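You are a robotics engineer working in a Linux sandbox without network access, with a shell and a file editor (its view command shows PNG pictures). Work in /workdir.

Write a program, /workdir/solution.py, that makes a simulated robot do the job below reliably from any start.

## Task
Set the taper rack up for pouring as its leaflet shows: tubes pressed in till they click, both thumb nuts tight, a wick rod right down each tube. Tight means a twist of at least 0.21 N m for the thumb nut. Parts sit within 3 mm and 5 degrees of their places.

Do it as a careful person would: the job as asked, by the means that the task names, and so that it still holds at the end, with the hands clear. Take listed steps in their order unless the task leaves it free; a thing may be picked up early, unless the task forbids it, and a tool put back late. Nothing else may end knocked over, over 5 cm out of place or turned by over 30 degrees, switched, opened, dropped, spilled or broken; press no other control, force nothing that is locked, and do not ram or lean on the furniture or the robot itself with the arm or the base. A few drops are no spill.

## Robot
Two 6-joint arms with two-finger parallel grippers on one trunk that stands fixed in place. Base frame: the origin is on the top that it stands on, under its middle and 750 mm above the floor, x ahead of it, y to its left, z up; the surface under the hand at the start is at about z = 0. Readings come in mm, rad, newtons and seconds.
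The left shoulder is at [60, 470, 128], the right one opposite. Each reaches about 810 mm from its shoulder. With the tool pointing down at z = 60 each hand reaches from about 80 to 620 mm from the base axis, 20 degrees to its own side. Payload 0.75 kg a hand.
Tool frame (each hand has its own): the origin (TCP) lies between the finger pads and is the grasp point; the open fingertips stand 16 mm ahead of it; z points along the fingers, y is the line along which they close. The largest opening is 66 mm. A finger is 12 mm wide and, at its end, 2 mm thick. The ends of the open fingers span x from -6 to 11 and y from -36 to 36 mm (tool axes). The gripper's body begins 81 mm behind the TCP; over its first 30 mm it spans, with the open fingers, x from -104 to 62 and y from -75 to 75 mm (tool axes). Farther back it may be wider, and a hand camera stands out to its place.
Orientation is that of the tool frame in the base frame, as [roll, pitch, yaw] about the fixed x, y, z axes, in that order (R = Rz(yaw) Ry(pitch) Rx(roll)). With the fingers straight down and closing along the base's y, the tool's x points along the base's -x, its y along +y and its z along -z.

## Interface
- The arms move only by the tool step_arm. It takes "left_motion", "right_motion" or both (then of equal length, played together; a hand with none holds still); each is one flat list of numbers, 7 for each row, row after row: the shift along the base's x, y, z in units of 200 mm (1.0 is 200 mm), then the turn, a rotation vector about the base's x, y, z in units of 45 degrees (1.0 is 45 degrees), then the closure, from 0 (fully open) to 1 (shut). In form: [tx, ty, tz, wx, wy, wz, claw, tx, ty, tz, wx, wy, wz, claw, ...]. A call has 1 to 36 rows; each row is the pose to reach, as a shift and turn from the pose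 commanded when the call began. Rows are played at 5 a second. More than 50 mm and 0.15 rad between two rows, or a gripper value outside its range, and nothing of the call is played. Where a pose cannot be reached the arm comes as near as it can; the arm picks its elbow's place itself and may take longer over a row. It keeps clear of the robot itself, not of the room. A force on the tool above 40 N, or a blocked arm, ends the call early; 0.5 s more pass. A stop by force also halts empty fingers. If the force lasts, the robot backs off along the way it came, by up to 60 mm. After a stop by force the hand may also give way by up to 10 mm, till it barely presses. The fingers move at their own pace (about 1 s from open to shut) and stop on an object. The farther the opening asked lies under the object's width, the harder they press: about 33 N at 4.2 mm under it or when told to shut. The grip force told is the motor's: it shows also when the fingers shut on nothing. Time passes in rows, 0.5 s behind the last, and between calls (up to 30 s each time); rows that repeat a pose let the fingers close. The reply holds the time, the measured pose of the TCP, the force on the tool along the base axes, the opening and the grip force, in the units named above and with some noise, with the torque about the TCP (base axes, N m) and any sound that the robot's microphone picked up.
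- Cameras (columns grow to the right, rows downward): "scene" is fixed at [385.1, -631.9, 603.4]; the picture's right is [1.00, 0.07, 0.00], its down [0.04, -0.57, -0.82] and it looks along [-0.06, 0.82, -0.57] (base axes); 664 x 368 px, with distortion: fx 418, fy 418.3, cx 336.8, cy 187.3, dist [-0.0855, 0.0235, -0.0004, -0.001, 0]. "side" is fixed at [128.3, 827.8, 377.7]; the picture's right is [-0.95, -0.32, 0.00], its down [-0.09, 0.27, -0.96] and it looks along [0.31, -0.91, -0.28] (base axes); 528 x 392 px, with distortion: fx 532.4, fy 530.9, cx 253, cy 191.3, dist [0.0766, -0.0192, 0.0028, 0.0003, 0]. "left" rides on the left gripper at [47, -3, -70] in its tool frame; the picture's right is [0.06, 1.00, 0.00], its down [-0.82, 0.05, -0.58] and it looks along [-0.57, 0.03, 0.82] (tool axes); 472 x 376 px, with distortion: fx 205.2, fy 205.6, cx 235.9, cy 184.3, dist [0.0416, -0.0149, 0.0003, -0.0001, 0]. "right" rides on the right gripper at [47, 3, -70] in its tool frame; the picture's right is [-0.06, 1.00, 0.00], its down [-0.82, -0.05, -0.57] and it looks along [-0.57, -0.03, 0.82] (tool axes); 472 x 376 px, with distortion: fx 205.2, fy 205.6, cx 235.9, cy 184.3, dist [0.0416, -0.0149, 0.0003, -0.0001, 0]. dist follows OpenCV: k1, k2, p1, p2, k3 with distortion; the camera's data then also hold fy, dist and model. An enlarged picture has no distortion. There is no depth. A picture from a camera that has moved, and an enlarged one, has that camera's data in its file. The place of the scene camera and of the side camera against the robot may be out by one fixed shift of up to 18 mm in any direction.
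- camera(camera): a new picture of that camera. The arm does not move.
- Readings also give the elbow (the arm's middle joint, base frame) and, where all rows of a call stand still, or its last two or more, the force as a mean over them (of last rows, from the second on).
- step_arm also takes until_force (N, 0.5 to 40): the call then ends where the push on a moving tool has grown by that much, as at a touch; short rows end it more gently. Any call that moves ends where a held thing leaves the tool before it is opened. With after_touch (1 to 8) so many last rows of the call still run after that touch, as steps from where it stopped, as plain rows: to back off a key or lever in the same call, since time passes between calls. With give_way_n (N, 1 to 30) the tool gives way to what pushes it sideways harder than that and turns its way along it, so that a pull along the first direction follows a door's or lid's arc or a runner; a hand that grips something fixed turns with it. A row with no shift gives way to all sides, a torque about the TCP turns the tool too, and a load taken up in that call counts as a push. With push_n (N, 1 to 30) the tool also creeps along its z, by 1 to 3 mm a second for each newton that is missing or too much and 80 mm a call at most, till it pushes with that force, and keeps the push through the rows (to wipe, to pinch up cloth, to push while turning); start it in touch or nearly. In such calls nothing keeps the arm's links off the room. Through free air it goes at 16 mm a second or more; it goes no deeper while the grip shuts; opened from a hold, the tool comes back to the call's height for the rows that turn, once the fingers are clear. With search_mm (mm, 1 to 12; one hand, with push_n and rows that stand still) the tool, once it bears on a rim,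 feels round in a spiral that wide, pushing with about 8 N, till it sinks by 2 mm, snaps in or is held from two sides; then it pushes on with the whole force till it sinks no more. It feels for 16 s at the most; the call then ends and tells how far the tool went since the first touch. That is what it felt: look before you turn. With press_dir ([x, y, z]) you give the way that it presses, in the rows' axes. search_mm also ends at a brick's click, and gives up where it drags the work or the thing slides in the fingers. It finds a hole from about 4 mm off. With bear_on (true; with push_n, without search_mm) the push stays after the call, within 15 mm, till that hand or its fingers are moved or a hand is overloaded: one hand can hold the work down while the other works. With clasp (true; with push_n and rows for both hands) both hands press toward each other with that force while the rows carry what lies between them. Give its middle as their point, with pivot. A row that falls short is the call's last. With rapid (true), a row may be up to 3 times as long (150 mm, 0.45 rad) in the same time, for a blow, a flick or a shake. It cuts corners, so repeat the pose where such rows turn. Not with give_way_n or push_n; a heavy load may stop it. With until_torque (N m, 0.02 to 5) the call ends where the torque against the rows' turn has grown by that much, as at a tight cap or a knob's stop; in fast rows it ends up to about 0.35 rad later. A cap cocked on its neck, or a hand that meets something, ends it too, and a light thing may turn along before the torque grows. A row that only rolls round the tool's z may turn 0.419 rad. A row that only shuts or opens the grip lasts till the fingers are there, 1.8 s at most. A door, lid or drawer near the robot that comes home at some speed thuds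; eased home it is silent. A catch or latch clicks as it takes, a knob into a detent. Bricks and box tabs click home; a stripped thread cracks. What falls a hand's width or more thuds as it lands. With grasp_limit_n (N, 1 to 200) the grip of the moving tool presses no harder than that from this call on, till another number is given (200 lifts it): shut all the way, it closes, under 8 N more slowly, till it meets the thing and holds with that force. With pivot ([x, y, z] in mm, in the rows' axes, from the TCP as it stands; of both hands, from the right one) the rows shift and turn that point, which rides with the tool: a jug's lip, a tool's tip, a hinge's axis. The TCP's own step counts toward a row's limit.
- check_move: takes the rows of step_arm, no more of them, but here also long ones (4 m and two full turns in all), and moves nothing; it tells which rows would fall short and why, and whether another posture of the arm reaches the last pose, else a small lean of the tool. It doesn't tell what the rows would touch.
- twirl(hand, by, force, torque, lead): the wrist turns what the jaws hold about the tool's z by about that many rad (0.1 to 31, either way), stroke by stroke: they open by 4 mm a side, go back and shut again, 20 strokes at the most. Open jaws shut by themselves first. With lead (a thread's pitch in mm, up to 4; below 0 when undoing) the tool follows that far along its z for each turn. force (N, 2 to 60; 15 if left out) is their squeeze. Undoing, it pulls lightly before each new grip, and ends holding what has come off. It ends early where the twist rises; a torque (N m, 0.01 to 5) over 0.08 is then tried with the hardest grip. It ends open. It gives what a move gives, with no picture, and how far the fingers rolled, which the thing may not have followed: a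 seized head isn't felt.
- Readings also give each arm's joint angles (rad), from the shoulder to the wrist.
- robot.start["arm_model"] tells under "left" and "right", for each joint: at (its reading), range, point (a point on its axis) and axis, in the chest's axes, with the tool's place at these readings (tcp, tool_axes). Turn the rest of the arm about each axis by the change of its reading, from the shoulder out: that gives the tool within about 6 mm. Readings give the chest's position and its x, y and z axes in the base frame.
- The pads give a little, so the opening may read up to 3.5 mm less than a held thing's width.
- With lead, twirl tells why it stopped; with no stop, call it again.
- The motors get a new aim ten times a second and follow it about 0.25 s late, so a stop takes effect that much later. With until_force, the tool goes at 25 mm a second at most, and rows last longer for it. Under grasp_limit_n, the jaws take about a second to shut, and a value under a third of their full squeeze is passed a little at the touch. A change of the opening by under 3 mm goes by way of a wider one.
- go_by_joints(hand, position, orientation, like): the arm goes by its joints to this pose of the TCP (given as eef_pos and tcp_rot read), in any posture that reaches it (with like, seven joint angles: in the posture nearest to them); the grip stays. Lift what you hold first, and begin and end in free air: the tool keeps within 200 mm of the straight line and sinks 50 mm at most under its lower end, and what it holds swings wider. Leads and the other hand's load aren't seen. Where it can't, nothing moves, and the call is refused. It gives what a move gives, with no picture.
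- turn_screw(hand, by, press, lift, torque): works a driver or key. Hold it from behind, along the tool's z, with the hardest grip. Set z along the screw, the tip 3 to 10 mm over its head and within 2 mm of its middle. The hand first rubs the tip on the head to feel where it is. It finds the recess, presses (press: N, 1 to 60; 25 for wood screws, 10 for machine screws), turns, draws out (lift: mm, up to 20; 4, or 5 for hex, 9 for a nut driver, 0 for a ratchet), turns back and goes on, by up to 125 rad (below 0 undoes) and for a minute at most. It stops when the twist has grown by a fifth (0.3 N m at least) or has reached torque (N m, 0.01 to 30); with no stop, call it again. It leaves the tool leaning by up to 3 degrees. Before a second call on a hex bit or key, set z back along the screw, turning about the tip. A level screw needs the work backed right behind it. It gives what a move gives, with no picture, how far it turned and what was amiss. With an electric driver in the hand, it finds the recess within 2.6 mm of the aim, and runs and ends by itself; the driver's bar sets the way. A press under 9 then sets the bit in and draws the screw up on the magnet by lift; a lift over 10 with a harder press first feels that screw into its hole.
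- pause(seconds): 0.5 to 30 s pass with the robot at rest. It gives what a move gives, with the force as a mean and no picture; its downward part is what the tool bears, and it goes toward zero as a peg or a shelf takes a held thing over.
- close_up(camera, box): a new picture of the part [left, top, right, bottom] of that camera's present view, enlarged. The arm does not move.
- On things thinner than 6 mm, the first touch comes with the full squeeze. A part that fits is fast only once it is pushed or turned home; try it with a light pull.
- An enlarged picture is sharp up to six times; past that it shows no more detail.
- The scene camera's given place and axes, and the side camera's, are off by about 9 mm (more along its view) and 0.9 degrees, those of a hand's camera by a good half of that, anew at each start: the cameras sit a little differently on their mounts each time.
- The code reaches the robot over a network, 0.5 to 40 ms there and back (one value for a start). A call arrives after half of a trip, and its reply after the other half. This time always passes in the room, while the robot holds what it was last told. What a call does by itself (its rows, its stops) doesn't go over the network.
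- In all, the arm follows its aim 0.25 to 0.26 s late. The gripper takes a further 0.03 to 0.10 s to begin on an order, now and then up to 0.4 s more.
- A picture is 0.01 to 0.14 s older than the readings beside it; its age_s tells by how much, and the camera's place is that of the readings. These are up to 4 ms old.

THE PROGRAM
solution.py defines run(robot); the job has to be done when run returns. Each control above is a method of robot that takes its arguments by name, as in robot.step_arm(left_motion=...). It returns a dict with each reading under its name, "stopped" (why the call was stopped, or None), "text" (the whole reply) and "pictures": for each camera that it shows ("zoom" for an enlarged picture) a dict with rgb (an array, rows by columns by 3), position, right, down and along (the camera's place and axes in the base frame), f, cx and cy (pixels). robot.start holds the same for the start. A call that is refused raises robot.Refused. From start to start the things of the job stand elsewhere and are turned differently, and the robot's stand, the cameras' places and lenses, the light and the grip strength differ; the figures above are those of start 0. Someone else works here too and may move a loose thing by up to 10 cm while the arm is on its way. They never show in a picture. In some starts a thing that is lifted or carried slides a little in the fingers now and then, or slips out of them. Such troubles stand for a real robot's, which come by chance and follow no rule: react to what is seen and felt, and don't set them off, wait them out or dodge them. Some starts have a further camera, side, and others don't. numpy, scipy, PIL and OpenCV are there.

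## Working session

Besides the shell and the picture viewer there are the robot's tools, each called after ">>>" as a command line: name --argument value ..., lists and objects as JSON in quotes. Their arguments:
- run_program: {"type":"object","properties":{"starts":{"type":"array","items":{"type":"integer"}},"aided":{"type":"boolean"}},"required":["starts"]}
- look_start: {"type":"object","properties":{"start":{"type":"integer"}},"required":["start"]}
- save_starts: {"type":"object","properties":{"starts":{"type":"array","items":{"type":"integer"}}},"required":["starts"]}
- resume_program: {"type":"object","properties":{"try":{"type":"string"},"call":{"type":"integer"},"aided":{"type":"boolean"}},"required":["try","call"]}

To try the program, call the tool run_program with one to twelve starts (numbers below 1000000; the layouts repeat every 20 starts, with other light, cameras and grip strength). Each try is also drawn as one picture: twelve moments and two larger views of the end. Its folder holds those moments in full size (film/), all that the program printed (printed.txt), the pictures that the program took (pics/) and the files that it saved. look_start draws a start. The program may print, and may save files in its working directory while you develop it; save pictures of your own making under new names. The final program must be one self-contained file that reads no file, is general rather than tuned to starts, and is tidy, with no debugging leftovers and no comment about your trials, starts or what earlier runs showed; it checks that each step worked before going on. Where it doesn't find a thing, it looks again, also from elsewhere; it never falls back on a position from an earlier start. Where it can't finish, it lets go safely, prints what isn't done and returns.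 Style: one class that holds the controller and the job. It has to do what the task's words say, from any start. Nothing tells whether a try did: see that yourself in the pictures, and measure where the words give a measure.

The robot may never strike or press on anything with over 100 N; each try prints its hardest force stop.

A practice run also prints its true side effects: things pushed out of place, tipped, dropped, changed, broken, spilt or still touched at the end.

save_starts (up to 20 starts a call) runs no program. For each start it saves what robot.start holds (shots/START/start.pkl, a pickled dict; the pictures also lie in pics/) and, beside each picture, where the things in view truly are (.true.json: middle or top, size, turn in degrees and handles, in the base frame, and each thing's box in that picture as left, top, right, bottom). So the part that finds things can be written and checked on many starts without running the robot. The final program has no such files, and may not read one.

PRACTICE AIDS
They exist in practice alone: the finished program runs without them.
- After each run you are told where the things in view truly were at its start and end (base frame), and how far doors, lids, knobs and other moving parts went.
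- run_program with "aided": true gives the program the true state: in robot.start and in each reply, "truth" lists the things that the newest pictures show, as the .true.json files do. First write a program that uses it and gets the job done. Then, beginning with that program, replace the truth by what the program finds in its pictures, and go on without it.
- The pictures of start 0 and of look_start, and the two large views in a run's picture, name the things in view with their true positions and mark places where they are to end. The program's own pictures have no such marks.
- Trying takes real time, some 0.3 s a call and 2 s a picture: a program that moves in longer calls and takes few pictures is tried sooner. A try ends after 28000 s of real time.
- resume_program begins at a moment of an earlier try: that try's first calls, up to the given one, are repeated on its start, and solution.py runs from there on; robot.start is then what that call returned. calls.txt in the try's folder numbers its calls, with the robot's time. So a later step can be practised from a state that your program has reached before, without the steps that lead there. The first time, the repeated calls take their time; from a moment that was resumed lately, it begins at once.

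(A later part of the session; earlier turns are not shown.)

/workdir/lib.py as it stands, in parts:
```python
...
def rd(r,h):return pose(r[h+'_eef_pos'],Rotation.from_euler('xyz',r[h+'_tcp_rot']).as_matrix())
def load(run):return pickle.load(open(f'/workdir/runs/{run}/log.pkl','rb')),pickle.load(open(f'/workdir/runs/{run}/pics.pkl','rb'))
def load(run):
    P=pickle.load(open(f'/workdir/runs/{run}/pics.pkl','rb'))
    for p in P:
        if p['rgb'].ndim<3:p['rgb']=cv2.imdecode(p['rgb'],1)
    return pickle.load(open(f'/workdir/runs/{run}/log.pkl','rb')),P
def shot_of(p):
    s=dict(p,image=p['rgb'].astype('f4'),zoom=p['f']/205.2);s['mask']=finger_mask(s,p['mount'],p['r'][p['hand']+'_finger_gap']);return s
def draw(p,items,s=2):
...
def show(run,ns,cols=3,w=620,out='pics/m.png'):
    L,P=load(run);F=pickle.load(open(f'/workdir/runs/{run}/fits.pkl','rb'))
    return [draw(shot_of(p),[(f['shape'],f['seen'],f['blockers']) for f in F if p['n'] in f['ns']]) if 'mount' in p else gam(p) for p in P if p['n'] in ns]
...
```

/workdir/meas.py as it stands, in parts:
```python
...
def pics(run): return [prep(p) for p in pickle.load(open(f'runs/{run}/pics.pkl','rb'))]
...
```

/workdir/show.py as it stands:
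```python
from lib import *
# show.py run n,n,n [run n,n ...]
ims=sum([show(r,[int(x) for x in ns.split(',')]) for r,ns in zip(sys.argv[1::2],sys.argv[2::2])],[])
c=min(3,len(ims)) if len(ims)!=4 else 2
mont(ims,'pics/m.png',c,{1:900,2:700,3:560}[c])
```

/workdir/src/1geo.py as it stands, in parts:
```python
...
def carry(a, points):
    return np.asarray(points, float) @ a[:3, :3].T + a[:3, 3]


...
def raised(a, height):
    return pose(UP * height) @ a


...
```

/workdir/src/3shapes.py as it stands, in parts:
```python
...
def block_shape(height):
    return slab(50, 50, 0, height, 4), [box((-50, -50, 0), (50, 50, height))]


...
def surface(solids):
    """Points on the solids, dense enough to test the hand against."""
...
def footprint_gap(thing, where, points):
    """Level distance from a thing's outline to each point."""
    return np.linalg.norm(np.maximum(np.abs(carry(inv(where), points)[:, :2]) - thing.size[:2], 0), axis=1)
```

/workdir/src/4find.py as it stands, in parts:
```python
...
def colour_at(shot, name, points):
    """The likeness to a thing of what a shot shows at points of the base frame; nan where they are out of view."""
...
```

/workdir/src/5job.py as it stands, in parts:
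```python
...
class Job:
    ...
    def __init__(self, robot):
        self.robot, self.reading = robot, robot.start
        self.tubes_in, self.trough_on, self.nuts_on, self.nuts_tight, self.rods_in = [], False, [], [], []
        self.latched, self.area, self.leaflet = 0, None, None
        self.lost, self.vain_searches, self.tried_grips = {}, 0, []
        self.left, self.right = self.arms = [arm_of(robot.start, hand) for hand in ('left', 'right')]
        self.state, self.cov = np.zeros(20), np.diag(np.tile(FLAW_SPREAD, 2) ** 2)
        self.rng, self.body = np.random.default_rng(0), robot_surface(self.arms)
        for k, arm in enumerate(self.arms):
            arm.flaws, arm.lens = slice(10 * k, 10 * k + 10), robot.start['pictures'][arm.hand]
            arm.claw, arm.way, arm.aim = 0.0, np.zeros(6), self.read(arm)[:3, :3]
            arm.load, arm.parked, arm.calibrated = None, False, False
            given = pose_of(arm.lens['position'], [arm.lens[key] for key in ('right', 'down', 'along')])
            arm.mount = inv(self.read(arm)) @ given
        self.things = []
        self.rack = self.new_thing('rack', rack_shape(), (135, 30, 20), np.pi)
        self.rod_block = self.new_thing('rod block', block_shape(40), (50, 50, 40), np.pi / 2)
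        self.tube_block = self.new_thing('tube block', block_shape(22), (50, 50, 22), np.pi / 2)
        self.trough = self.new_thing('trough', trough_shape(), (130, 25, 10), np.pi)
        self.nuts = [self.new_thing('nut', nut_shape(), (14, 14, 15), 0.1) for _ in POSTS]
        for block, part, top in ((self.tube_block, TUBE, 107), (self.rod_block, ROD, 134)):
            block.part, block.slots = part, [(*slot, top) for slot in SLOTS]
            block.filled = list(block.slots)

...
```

```bash
cd /workdir && export OMP_NUM_THREADS=1 OPENBLAS_NUM_THREADS=1; grep -v "TRUE\|over stud\|settle\|lift\|scan\|confirm" runs/042_start157/out.txt | cut -c1-160 | awk '/^#6[89][0-9]/{f=1} /^#7/{f=1} f' | grep -B3 -A12 "seat rod -60 \[" | head -40; echo; grep -v "TRUE\|over stud\|lift\|scan\|spot" runs/042_start163/out.txt | cut -c1-170 | awk '/^#666/{f=1} f' | grep -v "seat\|locate\|=====" | head -40; cat src/4find.py | sed -n 60,175p
```

```text
#900 t1609   descend True [-0.09  0.12 -0.16  0.42 -0.53 -0.44]
#905 t1616 locate left rack True 0.78 [394.79  70.17  71.85] moved [-0.03 -0.1  -0.13  0.54 -0.61 -0.16]
#907 t1616   spot 0.75 [-0.51 -0.27 -0.    0.3   1.46  3.11]
seat rod -60 [0.3 1.5 3.1]
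#907 t1616 ===== press_tubes
#910 t1618 locate left rack True 0.74 [394.58  70.    71.96] moved [-0.06 -0.19  0.1   0.62 -0.08  0.02]
#918 t1637    step_arm STOP stopped in row 14 (left hand): until_force HEARD None
#918 t1637   sink (24, 11) [  0.05   2.52 -11.26] F [-2.8  3.8 -1.7] latched 3
#922 t1641 locate left rack True 0.73 [394.49  69.95  71.95] moved [-0.13 -0.18 -0.03  0.73 -0.54  0.01]
#930 t1661   sink (24, 11) [ -0.64   1.24 -25.27] F [-0.2  0.7  1.6] latched 3
#934 t1665 locate left rack True 0.74 [394.71  70.02  72.  ] moved [-0.   -0.2   0.04  1.09 -0.23 -0.13]
#940 t1680    step_arm STOP stopped in row 13 (left hand): until_force HEARD None
#940 t1680   sink (24, 11) [ -0.63   1.9  -11.07] F [-3.   3.1 -1.6] latched 3
#944 t1684 locate left rack True 0.74 [394.89  70.31  71.93] moved [-0.04 -0.06 -0.08  0.65 -0.28 -0.04]
#951 t1700    step_arm STOP stopped in row 12 (left hand): until_force HEARD None
#951 t1700   sink (24, 11) [ -0.62   1.3  -11.17] F [-3.2  3.8 -1. ] latched 3

#680 t1079   confirm (array([379.27, -25.84, 123.07]), array([ 0.44,  0.88, -0.16]))
#680 t1079   plan_grip left 9 20.7 ('lean 55 tilt 44', array([-8.96, -0.03, -0.29])) 0.0s
#680 t1079   plan_grip right 9 inf None 0.0s
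#680 t1079   plan_grip left 20 17.1 ('lean 95 tilt 13', array([-13.24,   2.77,  -8.18])) 0.0s
#680 t1079   plan_grip right 20 16.9 ('lean 125 tilt 26', array([-12.07,  -0.04, -15.01])) 0.0s
#689 t1099   settle 4 [ 0.65  0.13 -0.22] stretch 565 tilt 13
#690 t1101    step_arm STOP stopped in row 4 (left hand): until_force HEARD None
Trying again: the fingers met something on the way down.
#708 t1129   confirm (array([379.66, -26.04, 113.63]), array([ 0.44,  0.9 , -0.01]))
#708 t1129   plan_grip left 9 20.0 ('lean 55 tilt 36', array([-8.77,  0.  , -0.42])) 0.0s
#708 t1129   plan_grip right 9 inf None 0.0s
#708 t1129   plan_grip left 20 17.1 ('lean -85 tilt 13', array([-13.56,   2.88,  -9.8 ])) 0.0s
#708 t1129   plan_grip right 20 17.1 ('lean -115 tilt 24', array([ -9.82,   0.  , -15.79])) 0.0s
#715 t1145   settle 2 [ 0.73  0.41 -0.02] stretch 565 tilt 13
#716 t1146    step_arm STOP stopped in row 3 (left hand): until_force HEARD None
Trying again: the fingers met something on the way down.
#734 t1177   confirm (array([379.78, -26.29, 114.28]), array([ 0.44,  0.9 , -0.02]))
#734 t1177   plan_grip left 9 20.1 ('lean 50 tilt 41', array([-8.06,  0.  ,  0.37])) 0.0s
#734 t1177   plan_grip right 9 inf None 0.0s
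#734 t1177   plan_grip left 20 18.6 ('lean -70 tilt 21', array([-12.74,   0.01,  -6.49])) 0.0s
#734 t1177   plan_grip right 20 17.3 ('lean -115 tilt 24', array([ -9.8 ,   0.01, -15.78])) 0.0s
#742 t1196   settle 3 [-0.27  0.66  0.95] stretch 556 tilt 24
#743 t1198    step_arm STOP stopped in row 4 (right hand): until_force HEARD None
Trying again: the fingers met something on the way down.
#763 t1233   confirm (array([379.64, -26.57, 116.31]), array([ 0.44,  0.9 , -0.05]))
#763 t1233   plan_grip left 9 20.0 ('lean 55 tilt 38', array([-8.8 , -0.  , -0.39])) 0.0s
#763 t1233   plan_grip right 9 inf None 0.0s
#763 t1233   plan_grip left 20 18.6 ('lean -70 tilt 23', array([-12.87,  -0.  ,  -6.44])) 0.0s
#763 t1233   plan_grip right 20 16.6 ('lean 125 tilt 32', array([-12.56,  -0.  , -15.35])) 0.0s
#770 t1245   settle 3 [-0.98  0.36  0.31] stretch 527 tilt 32
#771 t1246    step_arm STOP stopped in row 4 (right hand): until_force HEARD None
Trying again: the fingers met something on the way down.
#790 t1279   confirm (array([380.04, -25.88, 114.2 ]), array([ 0.44,  0.9 , -0.02]))
#790 t1279   plan_grip left 9 20.1 ('lean 55 tilt 36', array([-8.78,  0.  , -0.41])) 0.0s
#790 t1279   plan_grip right 9 inf None 0.0s
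#790 t1279   plan_grip left 20 18.5 ('lean -70 tilt 21', array([-12.75,   0.  ,  -6.49])) 0.0s
#790 t1279   plan_grip right 20 17.4 ('lean 110 tilt 20', array([-13.68,   1.44, -11.88])) 0.0s
#796 t1288   settle 2 [-0.36  0.07 -2.77] stretch 575 tilt 20
#797 t1290    step_arm STOP stopped in row 7 (right hand): until_force HEARD None
Trying again: the fingers met something on the way down.
        found.append((score[at], x[at], y[at], yaw[at]))
        score[np.hypot(x - x[at], y - y[at]) < sum(thing.size[:2])] = 0
    return found


def leaflet_pose(shots, known=None):
    """Where the leaflet stands, from the black and red bars in its drawings; the known pose if they do not show."""
    bars = [((185, 184), (118, 173), -18, 0), ((-15, 217), (-85, 205), 19, 1), ((75, 98), (-28, 80), 23, 1),
            ((80, 58), (-32, 41), -21, 0), ((-68, 57), (-187, 57), -20, 1), ((-68, 73), (-187, 73), 20, 1)]
    ink = np.vstack([np.linspace(a, b, 5) for a, b, _, _ in bars])
    to_paper, red = np.repeat([bar[2:] for bar in bars], 5, 0).T
    spots = on_leaflet(np.array([ink, ink + np.outer(to_paper, (0, 1))]))

    def rate(places, yaw):
        total = 0
        for shot in shots:
            points = carry(flat(0, 0, yaw), spots)[:, None] + places[:, None]
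            dark, blank = colour_at(shot, 'ink', points)
            total += np.nan_to_num((dark - blank) * (1 - np.abs(colour_at(shot, 'trough', points[0]) - red))).mean(1)
        return total.max() / len(shots), places[total.argmax()], yaw

    place, yaw = (np.array([520, 0, 0]), 0) if known is None else (known[:3, 3], heading(known[:3, 0]))
    for depth, width, swing in [(160, 360, 12)] * (known is None) + [(28, 30, 4)]:
        places = place + list(itertools.product(np.linspace(-depth, depth, 33), np.linspace(-width, width, 41), [0]))
        score, place, yaw = max((rate(places, yaw + off * DEG) for off in np.linspace(-swing, swing, 7)), key=lambda fit: fit[0])
    return flat(*place[:2], yaw) if score > 0.25 else known


# A part that has fallen: a search, in shots from two sides, among the ways in which it can rest on what is known.

def height_under(points, bodies):
    """The top of the known solids at each point's x and y; bodies are pairs of solids and their pose."""
    heights = np.zeros(points.shape[:-1])
    for solids, where in bodies:
        own = carry(inv(where), points)[..., :2]
        for kind, low, high in solids:
            inside = (((own - low[:2]) ** 2).sum(-1) < (high[0] - 1) ** 2 if kind == 'drum'
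                      else ((own > low[:2] + 1) & (own < high[:2] - 1)).all(-1))
            heights = np.maximum(heights, inside * high[2])
    return heights


def colour_at(shot, name, points):
    """The likeness to a thing of what a shot shows at points of the base frame; nan where they are out of view."""
    if name not in shot:
        like = likeness(name, shot['image'] / np.median(shot['image'][~shot['mask']], 0))
        shot[name] = np.pad(np.where(shot['mask'], np.nan, like), 1, constant_values=np.nan)
    at = np.clip((pixels(shot, carry(inv(shot['camera']), points)) + 1.5).astype(int), 0, np.array(shot[name].shape[::-1]) - 1)
    return shot[name][at[..., 1], at[..., 0]]


def shows_colour(shot, part, where):
    return np.nan_to_num(colour_at(shot, part.name, carry(where, part.skin[:6]))).mean() > 0.4


def resemblance(part, places, axes, shot, blur):
    """How well a shot shows the part with its origin at these places and its z along these axes."""
    sight = unit(shot['camera'][:3, 3] - places - axes * part.middle[2])
    rise = (sight * axes).sum(1)
    facing = unit(sight - rise[:, None] * axes)
    frames = np.stack([facing, np.cross(axes, facing), axes], 1)
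    outlines = []
    for angle in np.arange(-80, 81, 20) * DEG:
        eye = part.middle + 250 * np.array([np.cos(angle), 0, np.sin(angle)])
        points, tangents, _ = visible_edges(part.shape, pose(-eye))
        keep = np.linspace(0, len(points) - 1, 20 + 60 // blur).astype(int)
        outlines.append([points[keep], points[keep] + tangents[keep]])
    outlines = np.array(outlines)[np.clip(np.round(np.arcsin(rise * 0.999) / (20 * DEG)).astype(int) + 4, 0, 8)]
    spots = pixels(shot, carry(inv(shot['camera']), outlines @ frames[:, None] + places[:, None, None]))
    layer = np.round(heading((spots[:, 1] - spots[:, 0]).T).T * 8 / np.pi + 4).astype(int) % 8
    at = np.clip((spots[:, 0] + 1.5).astype(int), 0, np.array(shot['mask'].shape[::-1]) + 1)
    colour = np.nan_to_num(colour_at(shot, part.name, part.skin @ frames + places[:, None])).mean(1)
    return edge_field(shot, blur)[at[..., 1], at[..., 0], layer].mean(1) * (0.15 + 0.85 * colour)


def resting_poses(part, shots, bodies, centre, radius, rng, count=20000):
    """The likeliest poses of a fallen part within a radius of a point, as (score, pose), best first."""
    anchor, levels = part.skin[0, 2], np.linspace(*part.profile[[-1, 0], 0], 16)
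    heights, radii = levels - anchor, np.interp(levels, *part.profile[::-1].T)

    def rate(draws, blur):
        axes = unit(draws[:, 3:])
        core, lean = draws[:, None, :3] + heights[:, None] * axes[:, None], np.hypot(axes[:, 0], axes[:, 1])
        gaps = core[..., 2] - np.outer(lean, radii) - height_under(core, bodies)
        places = draws[:, :3] - anchor * axes + np.outer(draws[:, 2] - gaps.min(1), UP)
        unpropped = np.minimum(np.abs(gaps[:, :9].min(1) - gaps[:, 9:].min(1)) / 12, np.minimum(lean * 8, 1))
        score = np.mean([resemblance(part, places, axes, shot, blur) for shot in shots], 0)
        absurd = (axes[:, 2] < -0.85) & (part is not NUT) | (gaps.min(1) < -119)
        return score * (1 - 0.2 * unpropped - absurd) * (1 - (draws[:, 2] / 25) ** 2), places, axes

    points = rng.uniform((-radius, -radius, 4), (radius, radius, 130), (20 * count, 3)) + (*centre[:2], 0)
    odds = np.prod([np.nan_to_num(colour_at(shot, part.name, points), nan=0.1) for shot in shots], 0) + 1e-9
    draws = np.c_[rng.choice(points, count, p=odds / odds.sum()) * (1, 1, 0), rng.normal(size=(count, 3))]
    draws[:, 5] *= rng.choice([0, 0.3, 1, 3], count)
    draws = draws[np.argsort(-rate(draws, 3)[0])[:200]]
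    for blur, step in ((3, 4), (3, 4), (3, 3), (2, 3), (2, 2), (2, 2), (1, 1), (1, 1), (1, 0.6), (1, 0.4)):
        draws[:, 3:] = unit(draws[:, 3:])
        shakes = rng.normal(size=(16, len(draws), 6)) * rng.uniform(0, step, (16, len(draws), 1))
        shakes[..., 3:] *= 1.5 / np.ptp(heights)
        shakes[..., :2] += rng.normal(size=(16, len(draws), 1)) * draws[:, 3:5] * step
        shakes[0] = 0
        score, places, axes = rate((draws + shakes).reshape(-1, 6), blur)
        best = score.reshape(16, -1).argmax(0) * len(draws) + np.arange(len(draws))
        best = best[np.argsort(-score[best])[:len(draws) * 7 // 8]]
        draws = (draws + shakes).reshape(-1, 6)[best]
    found = []
    for k in best:
        where = along(places[k], axes[k])
        if all(np.abs(carry(where, part.skin[:, 2:] * UP) - carry(other, part.skin[:, 2:] * UP)).max() > 15
               or axes[k] @ other[:3, 2] < 0 for _, other in found):
            found.append((score[k], where))
    return found
```

```bash
cd /workdir && export OMP_NUM_THREADS=1 OPENBLAS_NUM_THREADS=1; grep -v "TRUE\|over stud\|settle\|lift\|scan\|confirm None\|spot" runs/042_start157/out.txt | cut -c1-180 | awk '/^#625/{f=1} /^#905/{f=0} f' | head -50; python3 show.py 042_start157 575,623,631,633 042_start163 678,680
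```

```text
#625 t999 locate right rod block True 0.94 [ 392.9  -166.24   11.95] moved [-0.02  0.01  0.1  -0.52 -0.29 -0.56]
Trying again: no further rod is to be had.
#741 t1260 ===== set_rod
#745 t1267 locate left rack True 0.78 [395.05  70.13  71.52] moved [-0.16 -0.06 -0.02 -0.07 -0.86 -0.07]
seat rod -60 None
#751 t1274 locate right rod block True 0.92 [ 392.71 -166.33   11.98] moved [-0.01 -0.    0.02 -0.21 -0.15 -0.33]
#846 t1491   confirm (array([387.02,  91.88, 158.91]), array([-0.06, -0.61, -0.79]))
#846 t1491   plan_grip left 9 inf None 0.0s
#846 t1491   plan_grip right 9 inf None 0.0s
#846 t1491   plan_grip left 20 18.0 ('lean 140 tilt 2', array([ -8.7 ,   0.29, -16.27])) 0.0s
#846 t1491   plan_grip right 20 16.2 ('lean 110 tilt 32', array([-12.54,   0.42, -11.44])) 0.0s
#857 t1513    step_arm STOP None HEARD pop
#857 t1513   grasp miss [-0.13  0.36  0.35  4.29 -7.34 -1.5 ] held [-5.39  0.2  14.9 ]
#858 t1516   set_down right [246.02  83.73  18.1 ] [ 0.11  0.33 -0.94]
#861 t1526    step_arm STOP stopped in row 3 (right hand): until_force HEARD None
#864 t1534    step_arm STOP stopped in row 14 (right hand): until_force HEARD None
#864 t1534   sink (28, 5) [  0.07   0.43 -16.56] F [0.3 1.4 2.2] latched 3
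#866 t1538   down at [248.97  94.42   6.78] [0.31 0.95 0.01]
#876 t1561   confirm (array([260.19, 121.19,   4.3 ]), array([-0.34, -0.94,  0.06]))
#876 t1561   plan_grip left 9 2.2 ('lean 45 tilt 42', array([-7.22,  0.  ,  1.05])) 0.0s
#876 t1561   plan_grip right 9 3.6 ('lean 55 tilt 32', array([-9.88, -1.04,  0.39])) 0.0s
#883 t1575   grasp miss [ 0.14  0.03  0.46 -1.88 -1.02  0.51] held [-4.08  0.    5.84]
#889 t1589   lean 44.7 -> 47.3 centre [294.35  93.74 224.87] tilt 2.0
#893 t1597 locate left rack True 0.79 [394.34  70.22  71.97] moved [-0.36 -0.21  0.25  0.55 -1.77  2.17]
#894 t1597   load 0.79 [ 0.3  -0.14  0.    4.68  0.   -1.39] tip [86.44  1.06 96.06] lean 47.2
#900 t1609   descend True [-0.09  0.12 -0.16  0.42 -0.53 -0.44]
```

View /workdir/pics/m.png

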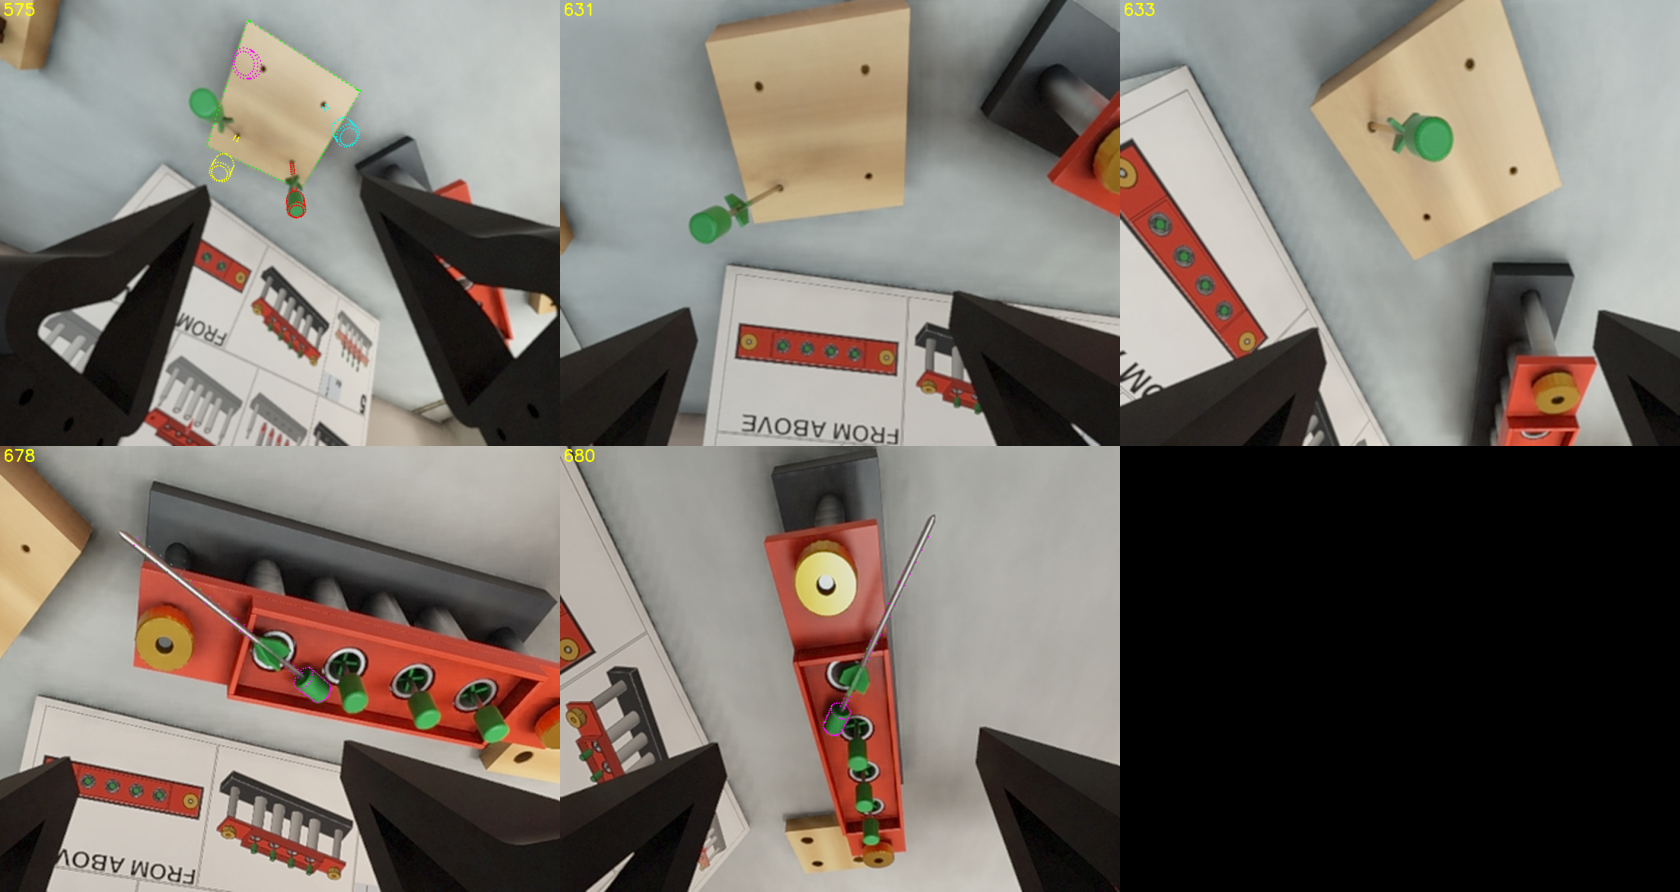

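```bash
cd /workdir && export OMP_NUM_THREADS=1 OPENBLAS_NUM_THREADS=1; sed -n 1,30p src/4find.py; cat x_slide.py x_a.py; cat > z3.py <<'EOF'
from lib import *
def test(p,B,name,h,rise=35):
    s=shot_of(p);blk=SimpleNamespace(size=(50,50,h),shape=block_shape(h))
    top=carry(raised(B,rise),surface(blk.shape[1]));eye=p['camera'][:3,3]
    behind=eye+(top-eye)*(eye[2]-B[2,3]-h)/(eye[2]-top[:,2:])
    c=colour_at(s,name,top[footprint_gap(blk,B,behind)>6]);return int((c>.5).sum()),int((c<=.5).sum())
for run in sorted(glob.glob('runs/041_*'))+['runs/042_start158']:
    run=run[5:];P=pickle.load(open(f'runs/{run}/pics.pkl','rb'));F=pickle.load(open(f'runs/{run}/fits.pkl','rb'));D={p['n']:p for p in P}
    B={};out=[]
    for f in F:
        sol=f['shape'][1]
        if f['who']=='locate' and sol[0][0]=='box' and sol[0][2][0]==50 and f['share']>.6:B[int(sol[0][2][2])]=D[f['ns'][0]]['camera']@f['seen'];last=f['ns'][0]
        if f['who']=='spot' and len(f['ns'])==2 and sol[0][0]=='drum':
            h={5.9:40,10.95:22}.get(round(sol[0][2][0],2));p=D[f['ns'][0]]
            if h and p['r'][p['hand']+'_finger_gap']<45 and f['ns'][0]-last<6 and p['f']<250:
                if p['rgb'].ndim<3:p['rgb']=cv2.imdecode(p['rgb'],1)
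                nm='rod block' if h==40 else 'tube block'
                out.append('%s%s|%s'%(nm[0],test(p,B[h],nm,h),test(p,raised(B[h],-45),nm,h)))
    print(run,*[o.replace(' ','') for o in out])
EOF
python3 z3.py
```

```text
# First sight of a thing: a patch of its colour and size in a top view of the table.

def likeness(name, colours):
    """How much colours, relative to the table's, look like the thing's."""
    red, green, blue = np.moveaxis(colours, -1, 0)
    light = (red + green + blue) / 3 + 0.02
    reddish, warm = np.clip((red - green) / light * 4 - 1.4, 0, 1), (red - blue) / light * 6
    greenish = np.clip((green - np.maximum(red, blue)) / light * 6 - 0.6, 0, 1)
    woody = np.clip(warm - 0.6, 0, 1) * (1 - reddish)
    return {'trough': reddish, 'rod': greenish, 'rack': np.clip((0.65 - light) * 5, 0, 1) * np.clip(2 - warm, 0, 1),
            'ink': np.clip((0.8 - green) * 3, 0, 1),
            'tube': np.clip((light - 0.45) * 5, 0, 1) * np.clip(2.4 - warm, 0, 1) * (1 - greenish),
            'nut': np.clip(np.maximum((green - blue) / light * 5 - 1.6, (light - 1.15) * 5), 0, 1)}.get(name, woody)


def patch_scores(top, shown, cell, thing):
    """How well a rectangle of the thing's colour fits at each cell, and at which yaw."""
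    like = (likeness(thing.name, top / np.median(top[shown], 0)) * shown).astype(np.float32)
    half_x, half_y, _ = thing.size
    span = int(np.hypot(half_x + 20, half_y + 20) / cell)
    u, v = np.meshgrid(*2 * [np.arange(-span, span + 1) * cell])
    yaws, scores = np.arange(0, thing.period, 6 * DEG), []
    for yaw in yaws:
        cos, sin = np.cos(yaw), np.sin(yaw)
        out = np.maximum(np.abs(u * cos + v * sin) - half_x, np.abs(v * cos - u * sin) - half_y)
        inner, outer = out < 0, (out > 5) & (out < 18)
        scores.append(cv2.filter2D(like, -1, inner / inner.sum() - outer / outer.sum(), borderType=cv2.BORDER_CONSTANT))
    return np.max(scores, 0), yaws[np.argmax(scores, 0)]
def experiment(s):
    rng=np.random.default_rng(int(abs(s.reading['left_eef_pos'][0]*10+s.reading['right_eef_pos'][1]*100+s.reading['pictures']['left']['rgb'].sum())))
    def d():
        k=int(rng.choice([0,1,1,2,2]));return k,round(rng.uniform(*[(.5,1),(.2,1),(.1,.8)][k]),2)
    all_={('tube',int(rng.integers(1,5))):d(),('nut',int(rng.integers(1,3))):d(),('rod',int(rng.integers(1,5))):d()}
    skip=int(rng.integers(3));s.drops={k:v for i,(k,v) in enumerate(all_.items()) if i!=skip}
    dx=rng.choice([-1,1])*rng.uniform(34,72);old=s.grasp;done=[]
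    def grasp(arm,goal,gap,part,where,*a,**k):
        if part is TROUGH and not done:
            for x in (dx,-dx,dx/2,-dx/2):
                g=where@pose((x,0,0))@inv(where)@goal
                if s.best_pose(arm,[(0,g)],62,s.obstacles(but=s.trough),585,45)[0]<4:
                    old(arm,g,gap,part,where,*a,**k);done.append(1);arm.load.held=arm.load.held@pose((x,0,0));print('slide %.0f'%x);return
        return old(arm,goal,gap,part,where,*a,**k)
    s.grasp=grasp
    print('drops',s.drops);s.run()
def experiment(s):
    s.run()
041_start121 t(5,67)|(40,24) t(8,55)|(44,19) t(0,55)|(32,6) t(1,46)|(24,12) r(13,78)|(48,5) r(4,72)|(48,3) r(5,41)|(29,0) r(2,42)|(37,0)
041_start124 t(6,40)|(39,10) t(4,41)|(31,14) t(2,32)|(28,13) t(2,32)|(23,13) r(3,87)|(46,13) r(2,80)|(26,4) r(4,58)|(30,0) r(1,36)|(19,0)
041_start140 t(2,44)|(37,8) t(4,40)|(31,13) t(1,32)|(29,9) t(0,33)|(22,13) r(0,78)|(25,6) r(2,82)|(48,10) r(2,49)|(26,0) r(0,36)|(31,0)
041_start141 t(2,76)|(37,27) t(2,71)|(39,23) t(0,54)|(33,10) t(0,51)|(23,10) r(5,88)|(61,5) r(4,74)|(54,0) r(2,35)|(30,0) r(1,43)|(32,0)
041_start142 t(6,50)|(32,26) t(2,40)|(31,14) t(0,34)|(31,9) t(1,43)|(29,3) r(1,89)|(56,6) r(0,77)|(43,2) r(2,52)|(40,0) r(1,35)|(33,0)
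041_start143 t(1,50)|(31,29) t(2,41)|(32,13) t(0,39)|(25,14) t(0,33)|(22,13) r(0,106)|(29,21) r(0,75)|(37,3) r(1,55)|(28,0) r(0,37)|(31,0)
041_start145 t(0,40)|(25,16) t(2,39)|(30,7) t(1,34)|(14,23) t(0,46)|(28,10) r(0,82)|(52,12) r(1,105)|(63,7) r(2,75)|(56,1) r(1,43)|(28,0)
041_start146 t(8,42)|(46,15) t(5,46)|(27,12) t(0,35)|(13,24) t(2,52)|(21,4) r(1,98)|(44,14) r(1,81)|(50,8) r(1,60)|(34,1) r(1,36)|(31,0)
041_start147 t(6,48)|(50,14) t(1,41)|(34,11) t(0,43)|(35,6) t(0,31)|(25,8) r(1,102)|(55,12) r(5,50)|(0,0) r(1,71)|(34,1) r(1,39)|(28,0)
041_start148 t(4,43)|(38,16) t(1,37)|(25,1) t(0,33)|(32,6) t(0,42)|(20,4) r(2,84)|(36,8) r(3,75)|(20,9) r(5,49)|(16,0) r(1,31)|(18,0)
041_start149 t(6,31)|(35,1) t(5,41)|(30,15) t(2,33)|(29,13) t(1,35)|(21,17) r(2,95)|(55,5) r(4,69)|(50,6) r(2,42)|(41,1) r(0,42)|(41,0)
041_start150 t(1,50)|(35,29) t(1,46)|(22,15) t(3,29)|(12,22) t(0,42)|(6,20) r(1,105)|(38,31) r(1,76)|(46,3) r(3,53)|(39,2) r(1,42)|(27,0)
042_start158 t(7,33)|(25,7) t(3,33)|(27,9) t(0,36)|(26,13) t(0,32)|(22,12) r(2,80)|(53,11) r(1,92)|(57,7)
```

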